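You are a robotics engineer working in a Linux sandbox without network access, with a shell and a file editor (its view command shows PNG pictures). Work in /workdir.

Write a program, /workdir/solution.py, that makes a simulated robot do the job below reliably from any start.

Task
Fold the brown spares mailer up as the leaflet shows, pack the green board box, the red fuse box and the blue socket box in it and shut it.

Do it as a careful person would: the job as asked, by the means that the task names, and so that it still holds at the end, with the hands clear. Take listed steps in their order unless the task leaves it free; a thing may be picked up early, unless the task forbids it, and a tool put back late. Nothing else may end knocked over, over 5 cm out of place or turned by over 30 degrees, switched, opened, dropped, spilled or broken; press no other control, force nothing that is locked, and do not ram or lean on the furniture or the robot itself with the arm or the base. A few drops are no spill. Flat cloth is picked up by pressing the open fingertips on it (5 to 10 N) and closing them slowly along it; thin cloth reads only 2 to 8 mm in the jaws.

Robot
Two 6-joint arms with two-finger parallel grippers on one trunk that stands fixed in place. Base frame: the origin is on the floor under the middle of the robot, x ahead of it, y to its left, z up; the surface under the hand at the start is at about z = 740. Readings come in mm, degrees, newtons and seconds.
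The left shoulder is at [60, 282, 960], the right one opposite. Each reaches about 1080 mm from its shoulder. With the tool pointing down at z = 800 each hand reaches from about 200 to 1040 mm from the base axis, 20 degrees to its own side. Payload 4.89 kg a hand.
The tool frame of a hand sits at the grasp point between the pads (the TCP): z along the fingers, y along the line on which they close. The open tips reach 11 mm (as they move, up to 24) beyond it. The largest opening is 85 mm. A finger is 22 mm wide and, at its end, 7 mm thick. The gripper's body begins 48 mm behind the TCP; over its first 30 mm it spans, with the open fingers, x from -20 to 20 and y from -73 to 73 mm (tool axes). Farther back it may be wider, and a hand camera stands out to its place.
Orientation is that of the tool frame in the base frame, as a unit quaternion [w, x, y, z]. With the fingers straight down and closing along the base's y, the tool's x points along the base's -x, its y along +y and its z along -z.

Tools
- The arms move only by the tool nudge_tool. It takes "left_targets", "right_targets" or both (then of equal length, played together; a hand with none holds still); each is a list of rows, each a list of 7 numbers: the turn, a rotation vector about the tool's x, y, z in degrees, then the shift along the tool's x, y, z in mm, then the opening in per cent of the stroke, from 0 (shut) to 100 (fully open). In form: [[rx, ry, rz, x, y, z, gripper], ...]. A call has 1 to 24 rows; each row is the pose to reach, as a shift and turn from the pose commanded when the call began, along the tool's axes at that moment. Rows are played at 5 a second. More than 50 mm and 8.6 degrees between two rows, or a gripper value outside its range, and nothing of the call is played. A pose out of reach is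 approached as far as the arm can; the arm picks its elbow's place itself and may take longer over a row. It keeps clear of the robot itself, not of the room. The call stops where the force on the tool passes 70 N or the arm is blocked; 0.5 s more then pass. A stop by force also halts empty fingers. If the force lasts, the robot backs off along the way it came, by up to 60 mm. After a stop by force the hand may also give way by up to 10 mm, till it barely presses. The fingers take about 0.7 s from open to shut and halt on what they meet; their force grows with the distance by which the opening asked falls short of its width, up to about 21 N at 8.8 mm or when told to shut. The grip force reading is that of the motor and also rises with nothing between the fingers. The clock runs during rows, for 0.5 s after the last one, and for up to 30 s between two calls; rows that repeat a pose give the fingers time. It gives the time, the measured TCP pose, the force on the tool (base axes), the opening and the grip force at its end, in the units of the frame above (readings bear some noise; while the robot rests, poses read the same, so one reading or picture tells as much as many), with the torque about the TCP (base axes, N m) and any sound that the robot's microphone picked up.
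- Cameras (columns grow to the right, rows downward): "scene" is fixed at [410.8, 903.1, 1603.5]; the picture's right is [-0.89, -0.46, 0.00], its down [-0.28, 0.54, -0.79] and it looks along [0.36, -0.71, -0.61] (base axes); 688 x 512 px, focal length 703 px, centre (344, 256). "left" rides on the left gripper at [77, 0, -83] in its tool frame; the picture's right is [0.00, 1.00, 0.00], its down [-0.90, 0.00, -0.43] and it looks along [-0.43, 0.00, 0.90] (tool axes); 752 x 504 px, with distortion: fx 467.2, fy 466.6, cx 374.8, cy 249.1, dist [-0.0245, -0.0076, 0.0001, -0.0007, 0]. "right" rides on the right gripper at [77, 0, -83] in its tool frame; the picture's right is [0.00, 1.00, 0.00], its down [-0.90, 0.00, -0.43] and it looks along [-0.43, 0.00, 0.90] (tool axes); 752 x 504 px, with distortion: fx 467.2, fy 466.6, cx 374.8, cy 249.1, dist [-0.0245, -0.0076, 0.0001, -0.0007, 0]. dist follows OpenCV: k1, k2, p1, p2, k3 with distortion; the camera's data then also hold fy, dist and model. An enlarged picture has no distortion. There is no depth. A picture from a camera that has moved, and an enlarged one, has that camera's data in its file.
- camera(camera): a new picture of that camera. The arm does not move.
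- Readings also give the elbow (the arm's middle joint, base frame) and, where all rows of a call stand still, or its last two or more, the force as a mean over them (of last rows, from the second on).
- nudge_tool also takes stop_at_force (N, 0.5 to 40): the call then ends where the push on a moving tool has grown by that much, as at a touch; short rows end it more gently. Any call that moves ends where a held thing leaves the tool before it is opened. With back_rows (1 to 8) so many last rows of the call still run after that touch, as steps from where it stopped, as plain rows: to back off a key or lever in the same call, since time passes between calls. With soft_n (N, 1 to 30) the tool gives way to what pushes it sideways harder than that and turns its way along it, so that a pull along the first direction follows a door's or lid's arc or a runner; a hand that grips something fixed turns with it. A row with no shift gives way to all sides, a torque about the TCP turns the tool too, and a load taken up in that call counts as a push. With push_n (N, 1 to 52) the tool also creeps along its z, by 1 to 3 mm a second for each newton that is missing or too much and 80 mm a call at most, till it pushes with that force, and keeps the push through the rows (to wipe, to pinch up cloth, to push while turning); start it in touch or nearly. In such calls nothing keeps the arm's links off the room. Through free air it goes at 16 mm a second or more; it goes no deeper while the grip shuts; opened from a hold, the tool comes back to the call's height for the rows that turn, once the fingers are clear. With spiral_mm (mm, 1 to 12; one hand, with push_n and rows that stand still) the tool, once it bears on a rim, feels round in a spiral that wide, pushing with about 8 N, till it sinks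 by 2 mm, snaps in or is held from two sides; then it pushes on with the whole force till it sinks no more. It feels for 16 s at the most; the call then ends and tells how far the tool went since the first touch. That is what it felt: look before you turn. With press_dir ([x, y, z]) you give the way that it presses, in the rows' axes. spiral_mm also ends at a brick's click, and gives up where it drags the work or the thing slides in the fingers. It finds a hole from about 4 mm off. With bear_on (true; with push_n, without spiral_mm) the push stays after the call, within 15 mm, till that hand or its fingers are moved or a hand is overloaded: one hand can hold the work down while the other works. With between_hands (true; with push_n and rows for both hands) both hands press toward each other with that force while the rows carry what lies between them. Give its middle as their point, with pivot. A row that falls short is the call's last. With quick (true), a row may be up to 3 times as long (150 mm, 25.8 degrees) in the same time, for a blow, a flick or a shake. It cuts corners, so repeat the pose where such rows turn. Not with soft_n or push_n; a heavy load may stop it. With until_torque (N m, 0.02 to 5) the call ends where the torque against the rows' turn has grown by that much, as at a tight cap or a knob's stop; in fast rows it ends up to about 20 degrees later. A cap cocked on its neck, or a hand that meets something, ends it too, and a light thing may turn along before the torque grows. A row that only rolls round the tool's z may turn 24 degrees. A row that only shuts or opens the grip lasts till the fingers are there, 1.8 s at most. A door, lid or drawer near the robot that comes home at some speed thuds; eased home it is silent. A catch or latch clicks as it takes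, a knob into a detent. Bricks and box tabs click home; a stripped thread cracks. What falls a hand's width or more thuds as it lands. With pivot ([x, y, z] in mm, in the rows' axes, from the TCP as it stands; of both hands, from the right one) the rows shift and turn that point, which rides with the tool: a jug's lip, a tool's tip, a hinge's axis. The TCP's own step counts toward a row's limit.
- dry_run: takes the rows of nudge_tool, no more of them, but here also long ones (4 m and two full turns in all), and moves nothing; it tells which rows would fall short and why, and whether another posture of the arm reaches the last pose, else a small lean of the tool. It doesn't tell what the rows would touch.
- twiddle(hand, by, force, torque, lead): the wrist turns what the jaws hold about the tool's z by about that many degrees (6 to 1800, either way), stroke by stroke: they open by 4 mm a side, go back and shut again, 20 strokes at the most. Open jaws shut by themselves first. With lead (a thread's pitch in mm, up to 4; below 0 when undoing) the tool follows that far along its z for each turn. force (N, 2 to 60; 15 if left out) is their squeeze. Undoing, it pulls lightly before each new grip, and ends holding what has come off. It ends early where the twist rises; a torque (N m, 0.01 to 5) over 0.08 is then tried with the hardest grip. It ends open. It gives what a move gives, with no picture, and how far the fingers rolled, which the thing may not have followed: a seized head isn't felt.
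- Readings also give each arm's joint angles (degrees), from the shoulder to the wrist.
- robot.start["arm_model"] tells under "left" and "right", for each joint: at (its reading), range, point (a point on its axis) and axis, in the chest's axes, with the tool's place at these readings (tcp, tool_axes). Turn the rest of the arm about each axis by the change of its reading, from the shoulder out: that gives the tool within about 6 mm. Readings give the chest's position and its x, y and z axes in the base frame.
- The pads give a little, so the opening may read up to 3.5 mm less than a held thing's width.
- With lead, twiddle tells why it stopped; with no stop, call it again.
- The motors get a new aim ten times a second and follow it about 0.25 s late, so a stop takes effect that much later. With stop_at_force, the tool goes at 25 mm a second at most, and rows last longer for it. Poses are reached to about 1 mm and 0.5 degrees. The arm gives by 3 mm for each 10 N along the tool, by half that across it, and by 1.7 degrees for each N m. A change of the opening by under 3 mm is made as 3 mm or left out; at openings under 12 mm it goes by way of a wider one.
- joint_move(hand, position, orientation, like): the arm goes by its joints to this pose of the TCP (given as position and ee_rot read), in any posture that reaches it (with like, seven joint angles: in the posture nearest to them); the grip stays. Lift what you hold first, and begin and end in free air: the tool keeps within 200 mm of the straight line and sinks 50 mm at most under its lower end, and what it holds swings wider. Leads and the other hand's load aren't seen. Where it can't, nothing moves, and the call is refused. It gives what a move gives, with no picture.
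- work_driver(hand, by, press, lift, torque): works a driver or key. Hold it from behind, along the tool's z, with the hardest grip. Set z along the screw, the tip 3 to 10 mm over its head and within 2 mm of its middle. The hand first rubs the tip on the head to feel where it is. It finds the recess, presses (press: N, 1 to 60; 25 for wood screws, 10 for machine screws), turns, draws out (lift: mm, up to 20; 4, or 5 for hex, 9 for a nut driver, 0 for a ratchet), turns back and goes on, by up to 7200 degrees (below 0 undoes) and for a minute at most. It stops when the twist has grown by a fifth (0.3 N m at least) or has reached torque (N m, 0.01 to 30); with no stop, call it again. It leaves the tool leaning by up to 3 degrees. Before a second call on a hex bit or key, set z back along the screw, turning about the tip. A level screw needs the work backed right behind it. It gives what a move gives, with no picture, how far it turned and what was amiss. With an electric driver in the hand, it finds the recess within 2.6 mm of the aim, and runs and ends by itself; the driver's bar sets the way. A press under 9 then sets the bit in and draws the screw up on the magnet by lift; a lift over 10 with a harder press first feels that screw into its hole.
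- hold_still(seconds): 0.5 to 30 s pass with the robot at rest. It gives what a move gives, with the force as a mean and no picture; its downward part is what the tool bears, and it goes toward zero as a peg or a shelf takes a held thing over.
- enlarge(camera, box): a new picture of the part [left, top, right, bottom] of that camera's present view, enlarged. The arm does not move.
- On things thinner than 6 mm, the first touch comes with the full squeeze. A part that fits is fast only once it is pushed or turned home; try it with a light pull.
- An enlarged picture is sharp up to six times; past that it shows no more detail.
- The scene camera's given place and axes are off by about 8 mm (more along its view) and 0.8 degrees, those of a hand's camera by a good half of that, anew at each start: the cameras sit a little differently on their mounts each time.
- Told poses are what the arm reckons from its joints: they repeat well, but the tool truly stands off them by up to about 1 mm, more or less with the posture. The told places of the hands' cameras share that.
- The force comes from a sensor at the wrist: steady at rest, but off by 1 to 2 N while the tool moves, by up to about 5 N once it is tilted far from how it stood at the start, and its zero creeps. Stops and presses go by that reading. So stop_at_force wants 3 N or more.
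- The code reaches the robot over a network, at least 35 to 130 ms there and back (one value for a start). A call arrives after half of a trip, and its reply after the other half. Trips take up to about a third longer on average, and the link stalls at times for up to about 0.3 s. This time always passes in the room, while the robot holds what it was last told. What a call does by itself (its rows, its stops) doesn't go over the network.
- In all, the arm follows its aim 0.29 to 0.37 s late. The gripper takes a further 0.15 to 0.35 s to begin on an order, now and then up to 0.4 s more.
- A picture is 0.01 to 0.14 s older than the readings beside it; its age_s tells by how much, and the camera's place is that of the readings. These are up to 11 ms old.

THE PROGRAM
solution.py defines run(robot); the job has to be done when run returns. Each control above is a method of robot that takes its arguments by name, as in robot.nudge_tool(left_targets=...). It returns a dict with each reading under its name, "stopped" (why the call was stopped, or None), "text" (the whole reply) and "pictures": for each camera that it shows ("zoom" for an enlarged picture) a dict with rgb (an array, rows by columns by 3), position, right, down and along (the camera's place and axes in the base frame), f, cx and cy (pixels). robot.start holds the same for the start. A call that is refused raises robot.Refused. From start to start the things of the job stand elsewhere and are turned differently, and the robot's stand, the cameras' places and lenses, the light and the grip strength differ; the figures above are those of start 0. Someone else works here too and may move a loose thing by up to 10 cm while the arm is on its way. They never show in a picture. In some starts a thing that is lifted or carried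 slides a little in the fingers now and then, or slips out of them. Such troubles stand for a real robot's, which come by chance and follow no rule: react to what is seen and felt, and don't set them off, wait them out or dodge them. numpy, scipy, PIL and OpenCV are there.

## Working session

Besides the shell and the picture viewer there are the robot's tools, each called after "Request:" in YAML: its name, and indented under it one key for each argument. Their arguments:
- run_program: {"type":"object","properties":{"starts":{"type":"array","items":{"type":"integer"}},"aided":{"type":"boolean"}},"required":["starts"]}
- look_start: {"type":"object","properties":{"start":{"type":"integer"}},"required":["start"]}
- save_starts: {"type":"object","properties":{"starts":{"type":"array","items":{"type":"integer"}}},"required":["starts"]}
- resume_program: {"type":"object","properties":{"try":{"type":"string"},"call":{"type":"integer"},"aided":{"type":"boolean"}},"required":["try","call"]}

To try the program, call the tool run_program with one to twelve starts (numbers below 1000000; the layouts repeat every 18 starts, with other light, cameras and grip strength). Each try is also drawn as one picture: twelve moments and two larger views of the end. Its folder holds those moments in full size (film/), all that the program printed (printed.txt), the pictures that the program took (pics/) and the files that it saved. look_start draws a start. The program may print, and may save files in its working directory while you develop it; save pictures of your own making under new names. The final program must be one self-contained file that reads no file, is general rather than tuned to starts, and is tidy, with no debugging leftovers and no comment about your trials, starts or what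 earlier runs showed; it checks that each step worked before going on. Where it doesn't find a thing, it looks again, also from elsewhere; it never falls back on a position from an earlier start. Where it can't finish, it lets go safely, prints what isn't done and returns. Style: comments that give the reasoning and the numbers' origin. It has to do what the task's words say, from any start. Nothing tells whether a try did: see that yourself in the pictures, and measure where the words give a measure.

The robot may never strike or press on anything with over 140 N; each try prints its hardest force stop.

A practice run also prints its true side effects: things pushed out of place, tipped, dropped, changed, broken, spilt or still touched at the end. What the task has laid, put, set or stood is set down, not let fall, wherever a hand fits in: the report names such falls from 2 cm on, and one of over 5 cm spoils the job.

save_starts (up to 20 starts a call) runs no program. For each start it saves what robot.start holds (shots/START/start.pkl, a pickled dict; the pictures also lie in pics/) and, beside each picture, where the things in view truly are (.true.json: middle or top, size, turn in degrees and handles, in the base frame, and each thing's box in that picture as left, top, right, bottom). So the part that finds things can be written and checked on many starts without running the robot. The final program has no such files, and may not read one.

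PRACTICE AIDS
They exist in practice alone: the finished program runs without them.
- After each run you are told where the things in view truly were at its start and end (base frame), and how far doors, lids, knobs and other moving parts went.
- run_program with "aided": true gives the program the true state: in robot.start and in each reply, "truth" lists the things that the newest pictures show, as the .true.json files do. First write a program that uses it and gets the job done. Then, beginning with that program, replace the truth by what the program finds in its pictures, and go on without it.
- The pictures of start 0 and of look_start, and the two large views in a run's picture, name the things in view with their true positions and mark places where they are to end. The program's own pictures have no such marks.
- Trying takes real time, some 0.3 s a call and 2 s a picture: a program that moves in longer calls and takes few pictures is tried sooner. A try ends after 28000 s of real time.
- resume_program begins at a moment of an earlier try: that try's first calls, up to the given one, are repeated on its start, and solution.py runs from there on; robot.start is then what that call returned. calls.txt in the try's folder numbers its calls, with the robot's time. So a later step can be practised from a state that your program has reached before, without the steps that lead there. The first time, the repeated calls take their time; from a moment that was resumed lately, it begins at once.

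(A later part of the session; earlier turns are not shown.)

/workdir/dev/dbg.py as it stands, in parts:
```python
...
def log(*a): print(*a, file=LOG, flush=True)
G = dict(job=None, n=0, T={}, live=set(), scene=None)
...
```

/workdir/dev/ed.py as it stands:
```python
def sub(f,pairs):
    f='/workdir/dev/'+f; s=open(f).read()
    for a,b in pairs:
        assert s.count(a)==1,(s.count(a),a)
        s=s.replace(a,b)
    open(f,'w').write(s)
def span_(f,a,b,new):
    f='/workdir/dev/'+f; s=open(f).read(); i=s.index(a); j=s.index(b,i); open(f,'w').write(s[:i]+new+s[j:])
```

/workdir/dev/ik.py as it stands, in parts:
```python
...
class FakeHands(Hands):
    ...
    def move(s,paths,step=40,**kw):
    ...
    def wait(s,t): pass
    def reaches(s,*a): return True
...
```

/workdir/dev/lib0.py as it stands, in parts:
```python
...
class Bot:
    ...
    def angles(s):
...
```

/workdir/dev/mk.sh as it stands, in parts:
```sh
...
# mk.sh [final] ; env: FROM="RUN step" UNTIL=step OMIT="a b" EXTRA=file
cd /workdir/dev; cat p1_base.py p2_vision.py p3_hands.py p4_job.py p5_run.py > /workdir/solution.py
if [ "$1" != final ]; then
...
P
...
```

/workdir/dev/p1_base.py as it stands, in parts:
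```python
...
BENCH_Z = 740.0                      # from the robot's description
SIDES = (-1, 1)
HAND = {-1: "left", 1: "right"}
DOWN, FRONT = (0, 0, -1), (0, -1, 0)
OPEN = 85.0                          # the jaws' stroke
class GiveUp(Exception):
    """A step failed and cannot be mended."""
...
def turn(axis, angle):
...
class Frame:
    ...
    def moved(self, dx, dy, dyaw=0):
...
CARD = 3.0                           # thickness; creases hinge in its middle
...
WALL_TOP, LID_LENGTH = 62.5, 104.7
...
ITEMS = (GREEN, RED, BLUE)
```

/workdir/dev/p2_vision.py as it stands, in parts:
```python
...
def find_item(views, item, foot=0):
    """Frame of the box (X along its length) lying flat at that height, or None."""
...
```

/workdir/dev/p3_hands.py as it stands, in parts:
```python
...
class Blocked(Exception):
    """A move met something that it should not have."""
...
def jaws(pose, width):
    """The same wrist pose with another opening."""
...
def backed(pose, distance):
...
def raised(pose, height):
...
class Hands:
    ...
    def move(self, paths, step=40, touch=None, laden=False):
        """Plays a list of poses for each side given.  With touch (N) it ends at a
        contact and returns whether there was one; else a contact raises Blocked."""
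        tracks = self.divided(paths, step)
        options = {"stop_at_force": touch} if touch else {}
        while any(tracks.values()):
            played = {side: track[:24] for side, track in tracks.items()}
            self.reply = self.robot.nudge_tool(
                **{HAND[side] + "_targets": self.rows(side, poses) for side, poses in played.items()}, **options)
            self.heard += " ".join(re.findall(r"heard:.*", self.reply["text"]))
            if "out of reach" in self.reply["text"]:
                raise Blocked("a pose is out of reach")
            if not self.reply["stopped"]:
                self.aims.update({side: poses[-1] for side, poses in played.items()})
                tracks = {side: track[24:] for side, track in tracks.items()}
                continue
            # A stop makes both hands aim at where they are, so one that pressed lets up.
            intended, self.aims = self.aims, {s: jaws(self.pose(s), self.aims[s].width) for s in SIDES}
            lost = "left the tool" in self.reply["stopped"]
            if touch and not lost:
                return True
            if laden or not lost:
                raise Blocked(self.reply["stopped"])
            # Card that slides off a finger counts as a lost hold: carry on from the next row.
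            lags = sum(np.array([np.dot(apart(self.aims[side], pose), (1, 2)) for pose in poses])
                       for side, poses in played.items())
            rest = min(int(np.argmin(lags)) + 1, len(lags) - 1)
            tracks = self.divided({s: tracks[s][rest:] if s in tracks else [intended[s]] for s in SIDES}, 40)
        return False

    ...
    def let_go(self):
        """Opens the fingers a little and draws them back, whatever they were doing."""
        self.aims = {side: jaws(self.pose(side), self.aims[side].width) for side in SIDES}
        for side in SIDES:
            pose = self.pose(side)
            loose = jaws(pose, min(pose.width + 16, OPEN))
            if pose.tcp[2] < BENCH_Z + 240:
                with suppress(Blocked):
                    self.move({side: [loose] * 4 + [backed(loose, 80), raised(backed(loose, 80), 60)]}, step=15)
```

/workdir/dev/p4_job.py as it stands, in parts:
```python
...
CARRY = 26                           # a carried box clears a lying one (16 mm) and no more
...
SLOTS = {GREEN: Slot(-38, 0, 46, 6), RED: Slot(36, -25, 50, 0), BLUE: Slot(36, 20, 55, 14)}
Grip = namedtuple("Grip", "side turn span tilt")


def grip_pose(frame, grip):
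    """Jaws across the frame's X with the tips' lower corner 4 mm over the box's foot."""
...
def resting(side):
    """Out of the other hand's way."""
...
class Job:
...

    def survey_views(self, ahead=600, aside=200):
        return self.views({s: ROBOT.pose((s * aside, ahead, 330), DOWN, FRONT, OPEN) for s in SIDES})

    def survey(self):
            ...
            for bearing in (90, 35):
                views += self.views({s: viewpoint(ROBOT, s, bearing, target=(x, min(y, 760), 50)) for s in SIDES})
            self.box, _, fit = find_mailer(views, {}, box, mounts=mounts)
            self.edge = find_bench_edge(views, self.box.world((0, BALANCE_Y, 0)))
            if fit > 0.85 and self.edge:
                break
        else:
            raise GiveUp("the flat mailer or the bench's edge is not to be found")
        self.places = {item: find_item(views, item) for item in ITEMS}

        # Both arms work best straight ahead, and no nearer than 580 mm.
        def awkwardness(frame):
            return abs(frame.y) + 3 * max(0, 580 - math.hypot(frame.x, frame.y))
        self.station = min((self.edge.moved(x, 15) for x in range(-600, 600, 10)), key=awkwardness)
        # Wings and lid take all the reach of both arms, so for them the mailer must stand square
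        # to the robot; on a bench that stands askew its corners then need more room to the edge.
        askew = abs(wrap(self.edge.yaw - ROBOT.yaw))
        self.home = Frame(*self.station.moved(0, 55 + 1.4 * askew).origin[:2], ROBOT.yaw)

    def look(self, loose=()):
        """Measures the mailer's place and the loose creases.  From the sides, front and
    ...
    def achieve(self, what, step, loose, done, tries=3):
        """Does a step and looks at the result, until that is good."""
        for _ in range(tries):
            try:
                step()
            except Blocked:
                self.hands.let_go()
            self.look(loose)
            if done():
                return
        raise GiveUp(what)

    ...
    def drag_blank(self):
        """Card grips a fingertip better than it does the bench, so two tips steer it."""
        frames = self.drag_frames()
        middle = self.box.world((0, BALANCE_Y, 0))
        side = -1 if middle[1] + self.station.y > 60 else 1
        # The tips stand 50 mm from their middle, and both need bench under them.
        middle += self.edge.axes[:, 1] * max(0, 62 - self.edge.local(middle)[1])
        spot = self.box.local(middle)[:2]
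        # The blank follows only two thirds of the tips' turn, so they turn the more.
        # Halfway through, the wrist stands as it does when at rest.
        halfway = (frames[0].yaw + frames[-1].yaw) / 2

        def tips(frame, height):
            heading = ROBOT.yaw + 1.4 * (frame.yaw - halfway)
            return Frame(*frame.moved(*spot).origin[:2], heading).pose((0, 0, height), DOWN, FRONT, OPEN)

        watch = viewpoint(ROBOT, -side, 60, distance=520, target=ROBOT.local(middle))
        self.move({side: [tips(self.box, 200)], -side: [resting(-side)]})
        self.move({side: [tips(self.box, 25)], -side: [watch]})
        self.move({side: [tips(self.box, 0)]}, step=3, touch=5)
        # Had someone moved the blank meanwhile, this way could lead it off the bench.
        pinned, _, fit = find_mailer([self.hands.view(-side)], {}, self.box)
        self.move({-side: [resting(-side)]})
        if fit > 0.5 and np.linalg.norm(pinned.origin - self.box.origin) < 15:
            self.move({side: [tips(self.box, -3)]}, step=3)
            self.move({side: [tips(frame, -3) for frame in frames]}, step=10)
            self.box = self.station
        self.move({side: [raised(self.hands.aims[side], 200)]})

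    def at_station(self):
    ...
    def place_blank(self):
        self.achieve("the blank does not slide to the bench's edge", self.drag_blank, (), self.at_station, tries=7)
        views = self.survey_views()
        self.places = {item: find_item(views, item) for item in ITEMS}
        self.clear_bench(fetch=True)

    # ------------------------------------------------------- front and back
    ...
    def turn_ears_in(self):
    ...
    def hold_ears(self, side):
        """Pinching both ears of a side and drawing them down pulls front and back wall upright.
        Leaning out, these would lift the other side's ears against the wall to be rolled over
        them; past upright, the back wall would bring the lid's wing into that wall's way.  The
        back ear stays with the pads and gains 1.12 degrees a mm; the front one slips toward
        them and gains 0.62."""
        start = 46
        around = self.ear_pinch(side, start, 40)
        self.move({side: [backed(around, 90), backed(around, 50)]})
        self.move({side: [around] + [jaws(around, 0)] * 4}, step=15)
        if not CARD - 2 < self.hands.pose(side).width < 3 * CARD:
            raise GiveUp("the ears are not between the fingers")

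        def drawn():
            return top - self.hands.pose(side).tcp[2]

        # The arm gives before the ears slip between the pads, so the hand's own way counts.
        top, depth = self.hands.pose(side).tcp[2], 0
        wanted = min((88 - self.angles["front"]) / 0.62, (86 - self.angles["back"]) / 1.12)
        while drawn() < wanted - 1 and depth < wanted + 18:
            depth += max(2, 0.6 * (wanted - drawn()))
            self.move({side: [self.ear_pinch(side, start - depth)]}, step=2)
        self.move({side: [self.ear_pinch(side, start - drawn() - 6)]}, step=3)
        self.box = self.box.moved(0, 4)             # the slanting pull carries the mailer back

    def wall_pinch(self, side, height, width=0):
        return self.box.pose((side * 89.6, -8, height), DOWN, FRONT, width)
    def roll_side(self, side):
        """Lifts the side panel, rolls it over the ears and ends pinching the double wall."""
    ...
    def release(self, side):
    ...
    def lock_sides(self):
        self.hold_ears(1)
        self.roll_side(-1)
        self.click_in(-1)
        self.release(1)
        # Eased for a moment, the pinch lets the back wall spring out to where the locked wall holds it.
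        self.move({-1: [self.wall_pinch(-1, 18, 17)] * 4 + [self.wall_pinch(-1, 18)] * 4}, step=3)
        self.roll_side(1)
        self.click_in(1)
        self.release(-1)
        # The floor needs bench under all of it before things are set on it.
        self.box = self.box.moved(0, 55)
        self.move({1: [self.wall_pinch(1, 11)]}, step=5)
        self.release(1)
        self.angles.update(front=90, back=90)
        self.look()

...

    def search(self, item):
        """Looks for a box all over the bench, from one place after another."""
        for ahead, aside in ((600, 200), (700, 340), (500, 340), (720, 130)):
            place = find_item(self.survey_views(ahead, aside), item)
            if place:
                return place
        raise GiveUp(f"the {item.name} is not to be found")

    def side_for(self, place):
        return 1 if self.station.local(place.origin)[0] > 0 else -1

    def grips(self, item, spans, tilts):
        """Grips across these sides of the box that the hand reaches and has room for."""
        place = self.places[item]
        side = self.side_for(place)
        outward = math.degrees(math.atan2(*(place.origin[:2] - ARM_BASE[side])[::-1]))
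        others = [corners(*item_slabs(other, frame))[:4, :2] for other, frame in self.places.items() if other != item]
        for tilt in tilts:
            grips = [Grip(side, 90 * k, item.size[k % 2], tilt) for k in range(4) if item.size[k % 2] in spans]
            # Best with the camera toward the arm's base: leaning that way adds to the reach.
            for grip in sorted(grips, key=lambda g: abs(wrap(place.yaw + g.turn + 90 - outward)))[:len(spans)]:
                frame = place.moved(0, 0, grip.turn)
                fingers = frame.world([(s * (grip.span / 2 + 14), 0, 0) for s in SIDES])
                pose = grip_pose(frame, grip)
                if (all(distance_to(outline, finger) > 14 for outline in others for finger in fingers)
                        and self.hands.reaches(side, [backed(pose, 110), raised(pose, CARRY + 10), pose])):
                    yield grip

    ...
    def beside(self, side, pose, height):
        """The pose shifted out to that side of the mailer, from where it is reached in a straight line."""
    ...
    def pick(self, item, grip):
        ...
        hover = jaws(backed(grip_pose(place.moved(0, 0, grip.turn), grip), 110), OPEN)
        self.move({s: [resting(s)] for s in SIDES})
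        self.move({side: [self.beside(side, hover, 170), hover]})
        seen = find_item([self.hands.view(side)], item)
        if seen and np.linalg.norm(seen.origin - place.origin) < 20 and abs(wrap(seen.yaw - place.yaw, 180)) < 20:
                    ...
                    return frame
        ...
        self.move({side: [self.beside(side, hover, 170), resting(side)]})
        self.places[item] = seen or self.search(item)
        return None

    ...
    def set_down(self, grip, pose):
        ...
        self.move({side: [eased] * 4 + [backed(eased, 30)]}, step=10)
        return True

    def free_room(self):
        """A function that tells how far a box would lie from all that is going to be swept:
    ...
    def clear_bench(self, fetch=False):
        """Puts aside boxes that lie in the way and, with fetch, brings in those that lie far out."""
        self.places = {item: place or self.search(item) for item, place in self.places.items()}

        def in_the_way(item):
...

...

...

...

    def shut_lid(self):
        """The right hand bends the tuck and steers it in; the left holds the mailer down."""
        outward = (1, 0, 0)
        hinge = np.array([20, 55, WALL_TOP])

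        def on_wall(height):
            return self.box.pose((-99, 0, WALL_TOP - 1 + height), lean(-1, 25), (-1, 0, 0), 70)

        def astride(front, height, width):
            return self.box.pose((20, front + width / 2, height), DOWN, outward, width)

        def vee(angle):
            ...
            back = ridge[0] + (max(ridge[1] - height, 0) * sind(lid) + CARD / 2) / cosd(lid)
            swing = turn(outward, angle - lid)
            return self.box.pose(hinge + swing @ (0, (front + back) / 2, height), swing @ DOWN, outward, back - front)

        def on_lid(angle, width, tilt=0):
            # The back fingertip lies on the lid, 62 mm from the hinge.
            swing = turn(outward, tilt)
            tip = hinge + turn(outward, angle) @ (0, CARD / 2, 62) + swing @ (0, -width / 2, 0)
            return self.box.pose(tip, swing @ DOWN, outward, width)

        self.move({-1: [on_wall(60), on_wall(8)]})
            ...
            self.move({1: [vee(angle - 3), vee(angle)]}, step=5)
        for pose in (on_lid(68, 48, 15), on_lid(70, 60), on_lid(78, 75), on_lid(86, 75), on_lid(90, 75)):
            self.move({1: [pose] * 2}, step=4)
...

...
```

```bash
cd /workdir; cat > /tmp/e.py <<'E'
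exec(open('/workdir/dev/ed.py').read())
f='p4_job.py'
sub(f,[
('''        self.move({side: [tips(self.box, 200)], -side: [resting(-side)]})
        self.move({side: [tips(self.box, 25)], -side: [watch]})
''','''        self.rest()
        self.move({side: [tips(self.box, 200), tips(self.box, 25)], -side: [watch]})
'''),
('''        self.move({side: [raised(self.hands.aims[side], 200)]})
''','''        self.move({side: [raised(self.hands.aims[side], 200), resting(side)]})
'''),
('''    def survey_views(self, ahead=600, aside=200):
''','''    def rest(self):
        """Hands out of each other's way, and wrists in the middle of their range."""
        self.move({side: [resting(side)] for side in SIDES})

    def survey_views(self, ahead, aside):
'''),
('''        self.move({s: [resting(s)] for s in SIDES})
        self.move({side: [self.beside(side, hover, 170), hover]})
''','''        self.rest()
        self.move({side: [self.beside(side, hover, 170), hover]})
'''),
('''        self.move({s: [resting(s)] for s in SIDES})
        above =''','''        self.rest()
        above ='''),
('''        self.places = {item: find_item(views, item) for item in ITEMS}

''','''
'''),
('''        views = self.survey_views()
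        self.places = {item: find_item(views, item) for item in ITEMS}
        self.clear_bench(fetch=True)
''','''        self.clear_bench(fetch=True)
'''),
('''        self.places = {item: place or self.search(item) for item, place in self.places.items()}
''','''        self.search(*ITEMS)
'''),
('''        self.places[item] = seen or self.search(item)
''','''        if seen:
            self.places[item] = seen
        else:
            self.search(item)
'''),
('''                    self.hands.let_go()
                    self.places[item] = self.search(item)
''','''                    self.hands.let_go()
                    self.search(item)
'''),
('''            return True
        self.places[item] = self.search(item)
''','''            return True
        self.search(item)
'''),
('''                        and self.hands.reaches(side, [backed(pose, 110), raised(pose, CARRY + 10), pose])):
''','''                        and self.hands.reaches(side, [resting(side), backed(pose, 130), pose, raised(pose, 2 * CARRY)])):
'''),
])
span_(f,'    def search(self, item):','    def side_for(','''    def search(self, *items):
        """Looks for these boxes all over the bench, from one place after another."""
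        for ahead, aside in ((700, 340), (600, 200), (720, 130), (500, 340)):
            views = self.survey_views(ahead, aside)
            found = {item: place for item in items if (place := find_item(views, item))}
            self.places.update(found)
            items = [item for item in items if item not in found]
            if not items:
                return
        raise GiveUp(f"the {items[0].name} is not to be found")

''')
E
python3 /tmp/e.py; grep -n "self.search\|survey_views" dev/p4_job.py; awk '/===== shut/,0' runs/043_start34/log.txt | cut -c1-140 | tail -22
cat > /tmp/x.py <<'E'

def _creep(self):
    for i in range(6):
        r=self.hands.robot.camera(camera='left'); log('t',r['clock'],{n:G['T'][n]['now'] for n in ('lid','tuck flap')})
        self.hands.wait(30)
Job.shut=_creep
E
FROM="043_start34 shut" EXTRA=/tmp/x.py dev/mk.sh
```

```text
82:    def survey_views(self, ahead, aside):
92:            views = self.survey_views(ahead, aside)
438:            views = self.survey_views(ahead, aside)
498:            self.search(item)
562:        self.search(*ITEMS)
582:                    self.search(item)
653:        self.search(item)
259 shut_lid:1333 |l -100 2 60 F-1 -1 15 w73|r 20 3 128 F2 1 6 w40 | M -2 1 1 y0.7 t0|lid=25
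260 shut_lid:1333 |l -100 2 60 F-1 -1 15 w73|r 20 -6 113 F0 0 5 w43 | M -2 1 1 y0.7 t0|lid=36
261 shut_lid:1333 |l -100 2 60 F-1 -1 14 w73|r 19 -11 104 F1 0 4 w43 | M -2 1 1 y0.7 t0|lid=44
262 shut_lid:1333 |l -100 2 60 F0 -1 14 w72|r 20 -16 97 F0 0 4 w43 | M -2 1 1 y0.7 t0|lid=50
263 shut_lid:1333 |l -100 2 60 F-1 -1 14 w73|r 19 -18 92 F2 0 4 w43 | M -2 1 1 y0.7 t0|lid=54
264 shut_lid:1333 |l -100 2 60 F-1 -1 14 w73|r 19 -19 87 F1 0 5 w44 | M -2 1 1 y0.7 t0|lid=58
265 shut_lid:1333 |l -100 2 60 F-1 -1 15 w73|r 19 -21 80 F2 0 5 w43 | M -2 1 1 y0.7 t0|lid=63
266 shut_lid:1335 |l -100 2 60 F-1 -1 14 w73|r 19 -25 82 F0 2 3 w48 | M -2 1 1 y0.7 t0|tf=105
267 shut_lid:1335 |l -100 2 60 F0 -1 14 w72|r 20 -32 87 F0 2 2 w61 | M -2 1 1 y0.7 t0|lid=65
268 shut_lid:1335 |l -100 2 60 F-1 -1 15 w73|r 20 -42 79 F0 2 2 w76 | M -2 1 1 y0.7 t0|lid=74 tf=102
269 shut_lid:1335 |l -100 2 60 F-1 -1 14 w73|r 19 -44 71 F1 0 3 w76 | M -2 1 1 y0.7 t0|lid=82 tf=97
270 shut_lid:1335 |l -100 2 60 F-1 -1 15 w73|r 19 -44 66 F1 0 3 w76 | M -2 1 1 y0.7 t0|lid=86 tf=93
271 shut_lid:1336 |l -100 2 60 F0 -1 15 w73|r 19 -45 63 F1 0 3 w76 | M -2 1 1 y0.7 t0|lid=89 tf=91
272 shut_lid:1337 |l -100 2 60 F0 -1 15 w73|r 19 -45 63 F1 1 3 w76 | M -2 1 1 y0.7 t0|
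273 shut_lid:1338 |l -100 2 60 F0 -1 14 w73|r 19 -44 79 F0 0 0 w75 | M -2 1 1 y0.7 t0|
274 shut_lid:1339 |l -100 1 153 F-1 0 -1 w70|r 19 -44 165 F0 0 0 w75 | M -1 1 1 y0.7 t0| STOP stopped in row 3 (left hand): the held thing l
275 shut_lid:1339 |l -99 -1 212 F1 0 0 w70|r 21 -45 215 F0 0 0 w75 | M -1 1 1 y0.7 t0|
276 shut_lid:1340 |l -99 -1 212 F1 0 0 w70|r 21 -45 214 F0 0 0 w75 | M -1 1 1 y0.7 t0|
277 look:718 |l -174 -39 303 F1 1 0 w85|r 176 -36 303 F0 1 0 w85 | M -1 1 1 y0.7 t0|
SEE fit 0.99 at 657 1 -89.9 err [-1.1  0.4] -0.1 lid=83 |  t0.2
FLAP lid 88 89.0 False
END 279043_start34 ['===== shut after call 248']
```

Request:
resume_program:
  try: "043_start34"
  call: 279
  aided: true

```text
start 34: the program crashed; ended at 629 s after 3 calls; force stops 0; side effects: none; picture: runs/044_start34/film.png
truly, at the start (base frame, mm): brown spares mailer middle [757.0, 145.0, 741.0], turned -115.0 degrees; green board box middle [739.0, 387.0, 748.0], turned 112.0 degrees; brown spares mailer inside top [761.0, 143.0, 743.0], turned -115.0 degrees; red fuse box middle [979.0, -223.0, 748.0], turned 94.0 degrees; blue socket box middle [859.0, -360.0, 748.0], turned 12.0 degrees; brown spares mailer left front ear middle [730.0, 283.0, 741.0], turned to -0.0 degrees (shut 90.0, open 0.0); brown spares mailer front wall middle [681.0, 180.0, 741.0], turned to 0.0 degrees (shut 90.0, open 0.0); brown spares mailer left outer wall middle [810.0, 257.0, 741.0], turned to -0.0 degrees (shut 90.0, open 0.0); brown spares mailer left wall top middle [824.0, 288.0, 741.0], turned to 0.0 degrees (shut 90.0, open 0.0); brown spares mailer left inner wall middle [839.0, 318.0, 741.0], turned to 0.0 degrees (shut 90.0, open 0.0); brown spares mailer right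 front ear middle [634.0, 77.0, 741.0], turned to -0.0 degrees (shut 90.0, open 0.0)
truly, at the end (base frame, mm): brown spares mailer left wall top middle [657.0, 93.0, 803.0], turned to 81.4 degrees (shut 90.0, open 0.0); brown spares mailer right wall top middle [657.0, -88.0, 803.0], turned to 80.8 degrees (shut 90.0, open 0.0); brown spares mailer left lid wing middle [657.0, 81.0, 780.0], turned to 98.1 degrees (shut 90.0, open 0.0); brown spares mailer right lid wing middle [657.0, -77.0, 780.0], turned to 96.4 degrees (shut 90.0, open 0.0); brown spares mailer left outer wall middle [657.0, 96.0, 772.0], turned to 89.6 degrees (shut 90.0, open 0.0); brown spares mailer right outer wall middle [657.0, -91.0, 772.0], turned to 89.6 degrees (shut 90.0, open 0.0); brown spares mailer left inner wall middle [657.0, 89.0, 774.0], turned to 97.9 degrees (shut 90.0, open 0.0); brown spares mailer right inner wall middle [657.0, -84.0, 774.0], turned to 98.4 degrees (shut 90.0, open 0.0); brown spares mailer lid middle [657.0, 2.0, 802.0], turned to 89.0 degrees (shut 90.0, open 0.0); brown spares mailer tuck flap middle [606.0, 2.0, 775.0], turned to 90.6 degrees (shut 90.0, open 0.0); brown spares mailer front wall middle [603.0, 2.0, 772.0], turned to 89.2 degrees (shut 90.0, open 0.0); brown spares mailer back wall middle [710.0, 3.0, 772.0], turned to 91.2 degrees (shut 90.0, open 0.0)
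truly, parts that move: brown spares mailer left front ear turns from 90 (shut) to 0 (open) degrees: -0 at the start, -0 to 153.2 on the way, 89.5 at the end; brown spares mailer front wall turns from 90 (shut) to 0 (open) degrees: 0 at the start, -0.2 to 132.7 on the way, 89.2 at the end; brown spares mailer left outer wall turns from 90 (shut) to 0 (open) degrees: -0 at the start, -0 to 90.3 on the way, 89.6 at the end; brown spares mailer left wall top turns from 90 (shut) to 0 (open) degrees: 0 at the start, 0 to 98.2 on the way, 81.4 at the end; brown spares mailer left inner wall turns from 90 (shut) to 0 (open) degrees: 0 at the start, 0 to 109.4 on the way, 97.9 at the end; brown spares mailer right front ear turns from 90 (shut) to 0 (open) degrees: -0 at the start, -0 to 149.9 on the way, 89.5 at the end; brown spares mailer right inner wall turns from 90 (shut) to 0 (open) degrees: 0 at the start, 0 to 108.9 on the way, 98.4 at the end; brown spares mailer right outer wall turns from 90 (shut) to 0 (open) degrees: -0 at the start, -0 to 90 on the way, 89.6 at the end
Traceback (most recent call last):
  File "solution.py", line 1499, in run
    try: _run(Proxy(robot))
         ~~~~^^^^^^^^^^^^^^
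  File "solution.py", line 1367, in run
    step()
    ~~~~^^
  File "solution.py", line 1490, in g
    try: f(s)
         ~^^^
  File "solution.py", line 1378, in _creep
    r=self.hands.robot.camera(camera='left'); log('t',r['clock'],{n:G['T'][n]['now'] for n in ('lid','tuck flap')})
                                                      ~^^^^^^^^^
KeyError: 'clock'
```

```bash
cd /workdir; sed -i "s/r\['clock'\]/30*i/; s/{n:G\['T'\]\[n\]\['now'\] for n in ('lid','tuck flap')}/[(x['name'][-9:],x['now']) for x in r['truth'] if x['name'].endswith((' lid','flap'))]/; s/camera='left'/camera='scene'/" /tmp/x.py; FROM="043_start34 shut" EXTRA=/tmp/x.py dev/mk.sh
```

```text
043_start34 ['===== shut after call 248']
```

Request:
resume_program:
  try: "043_start34"
  call: 279
  aided: true

```text
start 34: the program ran to its end; ended at 813 s after 12 calls; force stops 0; side effects: none; picture: runs/045_start34/film.png
truly, at the start (base frame, mm): brown spares mailer middle [757.0, 145.0, 741.0], turned -115.0 degrees; green board box middle [739.0, 387.0, 748.0], turned 112.0 degrees; brown spares mailer inside top [761.0, 143.0, 743.0], turned -115.0 degrees; red fuse box middle [979.0, -223.0, 748.0], turned 94.0 degrees; blue socket box middle [859.0, -360.0, 748.0], turned 12.0 degrees; brown spares mailer left front ear middle [730.0, 283.0, 741.0], turned to -0.0 degrees (shut 90.0, open 0.0); brown spares mailer front wall middle [681.0, 180.0, 741.0], turned to 0.0 degrees (shut 90.0, open 0.0); brown spares mailer left outer wall middle [810.0, 257.0, 741.0], turned to -0.0 degrees (shut 90.0, open 0.0); brown spares mailer left wall top middle [824.0, 288.0, 741.0], turned to 0.0 degrees (shut 90.0, open 0.0); brown spares mailer left inner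 wall middle [839.0, 318.0, 741.0], turned to 0.0 degrees (shut 90.0, open 0.0); brown spares mailer right front ear middle [634.0, 77.0, 741.0], turned to -0.0 degrees (shut 90.0, open 0.0)
truly, at the end (base frame, mm): brown spares mailer left wall top middle [657.0, 93.0, 803.0], turned to 81.4 degrees (shut 90.0, open 0.0); brown spares mailer right wall top middle [657.0, -88.0, 803.0], turned to 80.8 degrees (shut 90.0, open 0.0); brown spares mailer left lid wing middle [657.0, 81.0, 780.0], turned to 98.1 degrees (shut 90.0, open 0.0); brown spares mailer right lid wing middle [657.0, -77.0, 780.0], turned to 96.4 degrees (shut 90.0, open 0.0); brown spares mailer left outer wall middle [657.0, 96.0, 772.0], turned to 89.6 degrees (shut 90.0, open 0.0); brown spares mailer right outer wall middle [657.0, -91.0, 772.0], turned to 89.6 degrees (shut 90.0, open 0.0); brown spares mailer left inner wall middle [657.0, 89.0, 774.0], turned to 97.9 degrees (shut 90.0, open 0.0); brown spares mailer right inner wall middle [657.0, -84.0, 774.0], turned to 98.4 degrees (shut 90.0, open 0.0); brown spares mailer lid middle [657.0, 2.0, 802.0], turned to 89.0 degrees (shut 90.0, open 0.0); brown spares mailer tuck flap middle [606.0, 2.0, 775.0], turned to 90.6 degrees (shut 90.0, open 0.0); brown spares mailer front wall middle [603.0, 2.0, 772.0], turned to 89.2 degrees (shut 90.0, open 0.0); brown spares mailer back wall middle [710.0, 3.0, 772.0], turned to 91.2 degrees (shut 90.0, open 0.0)
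truly, parts that move: brown spares mailer left front ear turns from 90 (shut) to 0 (open) degrees: -0 at the start, -0 to -0 on the way, -0 at the end; brown spares mailer front wall turns from 90 (shut) to 0 (open) degrees: 0 at the start, 0 to 89.2 on the way, 89.2 at the end; brown spares mailer left outer wall turns from 90 (shut) to 0 (open) degrees: -0 at the start, -0 to 89.6 on the way, 89.6 at the end; brown spares mailer left wall top turns from 90 (shut) to 0 (open) degrees: 0 at the start, 0 to 81.4 on the way, 81.4 at the end; brown spares mailer left inner wall turns from 90 (shut) to 0 (open) degrees: 0 at the start, 0 to 97.9 on the way, 97.9 at the end; brown spares mailer right front ear turns from 90 (shut) to 0 (open) degrees: -0 at the start, -0 to -0 on the way, -0 at the end; brown spares mailer right wall top turns from 90 (shut) to 0 (open) degrees: 80.8 at the start, 80.8 to 80.8 on the way, 80.8 at the end; brown spares mailer left lid wing turns from 90 (shut) to 0 (open) degrees: 98.1 at the start, 98.1 to 98.1 on the way, 98.1 at the end
The mailer is folded, packed and shut.
```

```bash
cd /workdir; grep "^t " runs/045_start34/log.txt
```

```text
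t 0 [('ailer lid', 89.0), ('tuck flap', 90.6)]
t 30 [('ailer lid', 89.0), ('tuck flap', 90.6)]
t 60 [('ailer lid', 89.0), ('tuck flap', 90.6)]
t 90 [('ailer lid', 89.0), ('tuck flap', 90.6)]
t 120 [('ailer lid', 89.0), ('tuck flap', 90.6)]
t 150 [('ailer lid', 89.0), ('tuck flap', 90.6)]
```

```bash
cd /workdir; cp -r dev /tmp/dev_before_tidy; cat > /tmp/e.py <<'E'
exec(open('/workdir/dev/ed.py').read())
import re
sub('p3_hands.py',[
('''            if "out of reach" in self.reply["text"]:
                raise Blocked("a pose is out of reach")
            if not self.reply["stopped"]:
''','''            stopped = "a pose is out of reach" if "out of reach" in self.reply["text"] else self.reply["stopped"]
            if not stopped:
'''),
('''            lost = "left the tool" in self.reply["stopped"]
            if touch and not lost:
                return True
            if laden or not lost:
                raise Blocked(self.reply["stopped"])
''','''            if touch and "force" in stopped:
                return True
            if laden or "left the tool" not in stopped:
                raise Blocked(stopped)
'''),
('''        """Opens the fingers a little and draws them back, whatever they were doing."""
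        self.aims = {side: jaws(self.pose(side), self.aims[side].width) for side in SIDES}
        for side in SIDES:
            pose = self.pose(side)
            loose = jaws(pose, min(pose.width + 16, OPEN))
            if pose.tcp[2] < BENCH_Z + 240:
                with suppress(Blocked):
                    self.move({side: [loose] * 4 + [backed(loose, 80), raised(backed(loose, 80), 60)]}, step=15)
''','''        """Opens the fingers a little and draws them back, whatever they were doing."""
        for side in SIDES:
            # Jaws that stand wider than asked, and wider than any card, hold a box.
            if self.pose(side).width > max(30, self.aims[side].width + 6):
                with suppress(Blocked):
                    self.move({side: [raised(self.aims[side], -100)]}, step=3, touch=4, laden=True)
            pose = self.pose(side)
            loose = jaws(pose, min(pose.width + 16, OPEN))
            if pose.tcp[2] < BENCH_Z + 240:
                with suppress(Blocked):
                    self.move({side: [loose] * 4 + [backed(loose, 80), raised(backed(loose, 80), 60)]}, step=15)
'''),
])
f='p4_job.py'
sub(f,[
('''        if not CARD - 2 < self.hands.pose(side).width < 3 * CARD:
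            raise GiveUp("the ears are not between the fingers")
''','''        if not CARD - 2 < self.hands.pose(side).width < 3 * CARD:
            return False
'''),
('''        self.box = self.box.moved(0, 4)             # the slanting pull carries the mailer back
''','''        self.box = self.box.moved(0, 4)             # the slanting pull carries the mailer back
        return True
'''),
('''        self.hold_ears(1)
        self.roll_side(-1)
''','''        if not self.hold_ears(1):
            self.release(1)
            self.look(["back", "front"])
            self.turn_ears_in()
            if not self.hold_ears(1):
                raise GiveUp("the ears do not come between the fingers")
        self.roll_side(-1)
'''),
('''    def shut_lid(self):
''','''    def on_lid(self, angle, width=75, tilt=0):
        """Open jaws whose back fingertip lies on the lid, 62 mm from its hinge."""
        swing = turn(RIGHT, tilt)
        tip = LID_HINGE + turn(RIGHT, angle) @ (0, CARD / 2, 62) + swing @ (0, -width / 2, 0)
        return self.box.pose(tip, swing @ DOWN, RIGHT, width)

    def press_lid(self):
        """Holds the lid down till its creases have set."""
        self.move({1: [raised(self.on_lid(90), -3)]}, step=2)
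        self.hands.wait(10)
        self.move({1: [raised(self.on_lid(90), 15)]}, step=3)
        self.move({1: [raised(self.on_lid(90), 150)]})

    def lower_lid(self):
'''),
('''        outward = (1, 0, 0)
        hinge = np.array([20, 55, WALL_TOP])

''',''),
('''            return self.box.pose((20, front + width / 2, height), DOWN, outward, width)
''','''            return self.box.pose((LID_HINGE[0], front + width / 2, height), DOWN, RIGHT, width)
'''),
('''            swing = turn(outward, angle - lid)
            return self.box.pose(hinge + swing @ (0, (front + back) / 2, height), swing @ DOWN, outward, back - front)

        def on_lid(angle, width, tilt=0):
            # The back fingertip lies on the lid, 62 mm from the hinge.
            swing = turn(outward, tilt)
            tip = hinge + turn(outward, angle) @ (0, CARD / 2, 62) + swing @ (0, -width / 2, 0)
            return self.box.pose(tip, swing @ DOWN, outward, width)
''','''            swing = turn(RIGHT, angle - lid)
            return self.box.pose(LID_HINGE + swing @ (0, (front + back) / 2, height), swing @ DOWN, RIGHT, back - front)
'''),
('''Grip = namedtuple("Grip", "side turn span tilt")
''','''Grip = namedtuple("Grip", "side turn span tilt")

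LID_HINGE = np.array([20, 55, WALL_TOP])    # where the right hand works on it, beside the front wall's notch
'''),
])
s=open('/workdir/dev/'+f).read()
i=s.index('        for pose in (on_lid(68, 48, 15)')
s=s[:i]+'''        # The tuck's edge is behind the front wall now, so the front finger can leave it.
        for pose in (self.on_lid(68, 48, 15), self.on_lid(70, 60), self.on_lid(78), self.on_lid(86), self.on_lid(90)):
            self.move({1: [pose] * 2}, step=4)
        self.press_lid()
        self.move({-1: [on_wall(150)]})
        self.angles.update(lid=90, tuck=90)

    def shut(self):
        def press_again():
            self.move({1: [raised(self.on_lid(90), 150), raised(self.on_lid(90), 30)]})
            self.press_lid()

        def is_shut():
            return self.angles["lid"] > 86

        # A lid that stands open by more than 20 degrees has its tuck on the front wall, not behind it.
        self.achieve("the tuck does not go in", self.lower_lid, ["lid"], lambda: self.angles["lid"] > 70, tries=1)
        if not is_shut():
            self.achieve("the lid does not stay shut", press_again, ["lid"], is_shut, tries=2)
'''
s=re.sub(r'(?<![\w.])span\(','stages(',s)
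open('/workdir/dev/'+f,'w').write(s)
sub('p1_base.py',[('DOWN, FRONT = (0, 0, -1), (0, -1, 0)','DOWN, FRONT, RIGHT = (0, 0, -1), (0, -1, 0), (1, 0, 0)')])
E
python3 /tmp/e.py; grep -ho "STOP .*" runs/04[23]*/log.txt | sed 's/row [0-9]* ([a-z]* hand)//' | cut -c1-70 | sort | uniq -c; dev/mk.sh final; awk 'length>120{print FILENAME":"NR": "length}' solution.py; python3 -m pyflakes solution.py 2>&1 | head
```

```text
     27 STOP stopped in : the force on the tool changed by as mu
     30 STOP stopped in : the force on the tool changed by as muc
      6 STOP stopped in : the force on the tool changed by as much
      1 STOP stopped in : the held thing left the tool; the comm
     18 STOP stopped in : the held thing left the tool; the comma
     10 STOP stopped in : the held thing left the tool; the comman
      2 STOP stopped in : the held thing left the tool; the comman heard: clic
solution.py:1072: 121
solution.py:1151: 126
python3.13: No module named pyflakes
```

```bash
cd /workdir; wc -l solution.py dev/*.py; cat dev/mk.sh; awk 'length>120 {print FILENAME": "FNR": "length}' solution.py
```

```text
  1394 solution.py
   120 dev/dbg.py
    16 dev/e1.py
    33 dev/e2.py
     8 dev/ed.py
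    70 dev/geo.py
    49 dev/ik.py
     6 dev/lay.py
    83 dev/lib0.py
    29 dev/lib1.py
     4 dev/m.py
    31 dev/mockpark.py
    49 dev/off.py
   163 dev/p1_base.py
   314 dev/p2_vision.py
   124 dev/p3_hands.py
   771 dev/p4_job.py
    22 dev/p5_run.py
    16 dev/roll.py
   108 dev/s1.py
    47 dev/s2.py
    21 dev/sheet.py
    22 dev/sum.py
    25 dev/util.py
  3525 total
#!/bin/bash
# mk.sh [final] ; env: FROM="RUN step" UNTIL=step OMIT="a b" EXTRA=file
cd /workdir/dev; cat p1_base.py p2_vision.py p3_hands.py p4_job.py p5_run.py > /workdir/solution.py
if [ "$1" != final ]; then
python3 - >> /workdir/solution.py <<P
import os,glob,base64,sys,re
f=os.environ.get('FROM','').split(); r=None
if f:
    d=glob.glob('/workdir/runs/%s*'%f[0])[0]; r=(f[1],base64.b64encode(open(d+'/state_%s.pkl'%f[1],'rb').read()).decode())
    print(os.path.basename(d),[l.strip() for l in open(d+'/log.txt') if l.startswith('===== '+f[1])],file=sys.stderr)
print('RESUME=%r; UNTIL=%r; OMIT=%r'%(r,os.environ.get('UNTIL'),os.environ.get('OMIT','').split()))
P
[ -n "$EXTRA" ] && cat $EXTRA >> /workdir/solution.py
cat dbg.py >> /workdir/solution.py
fi
python3 -m py_compile /workdir/solution.py
solution.py: 1072: 121
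solution.py: 1151: 126
```

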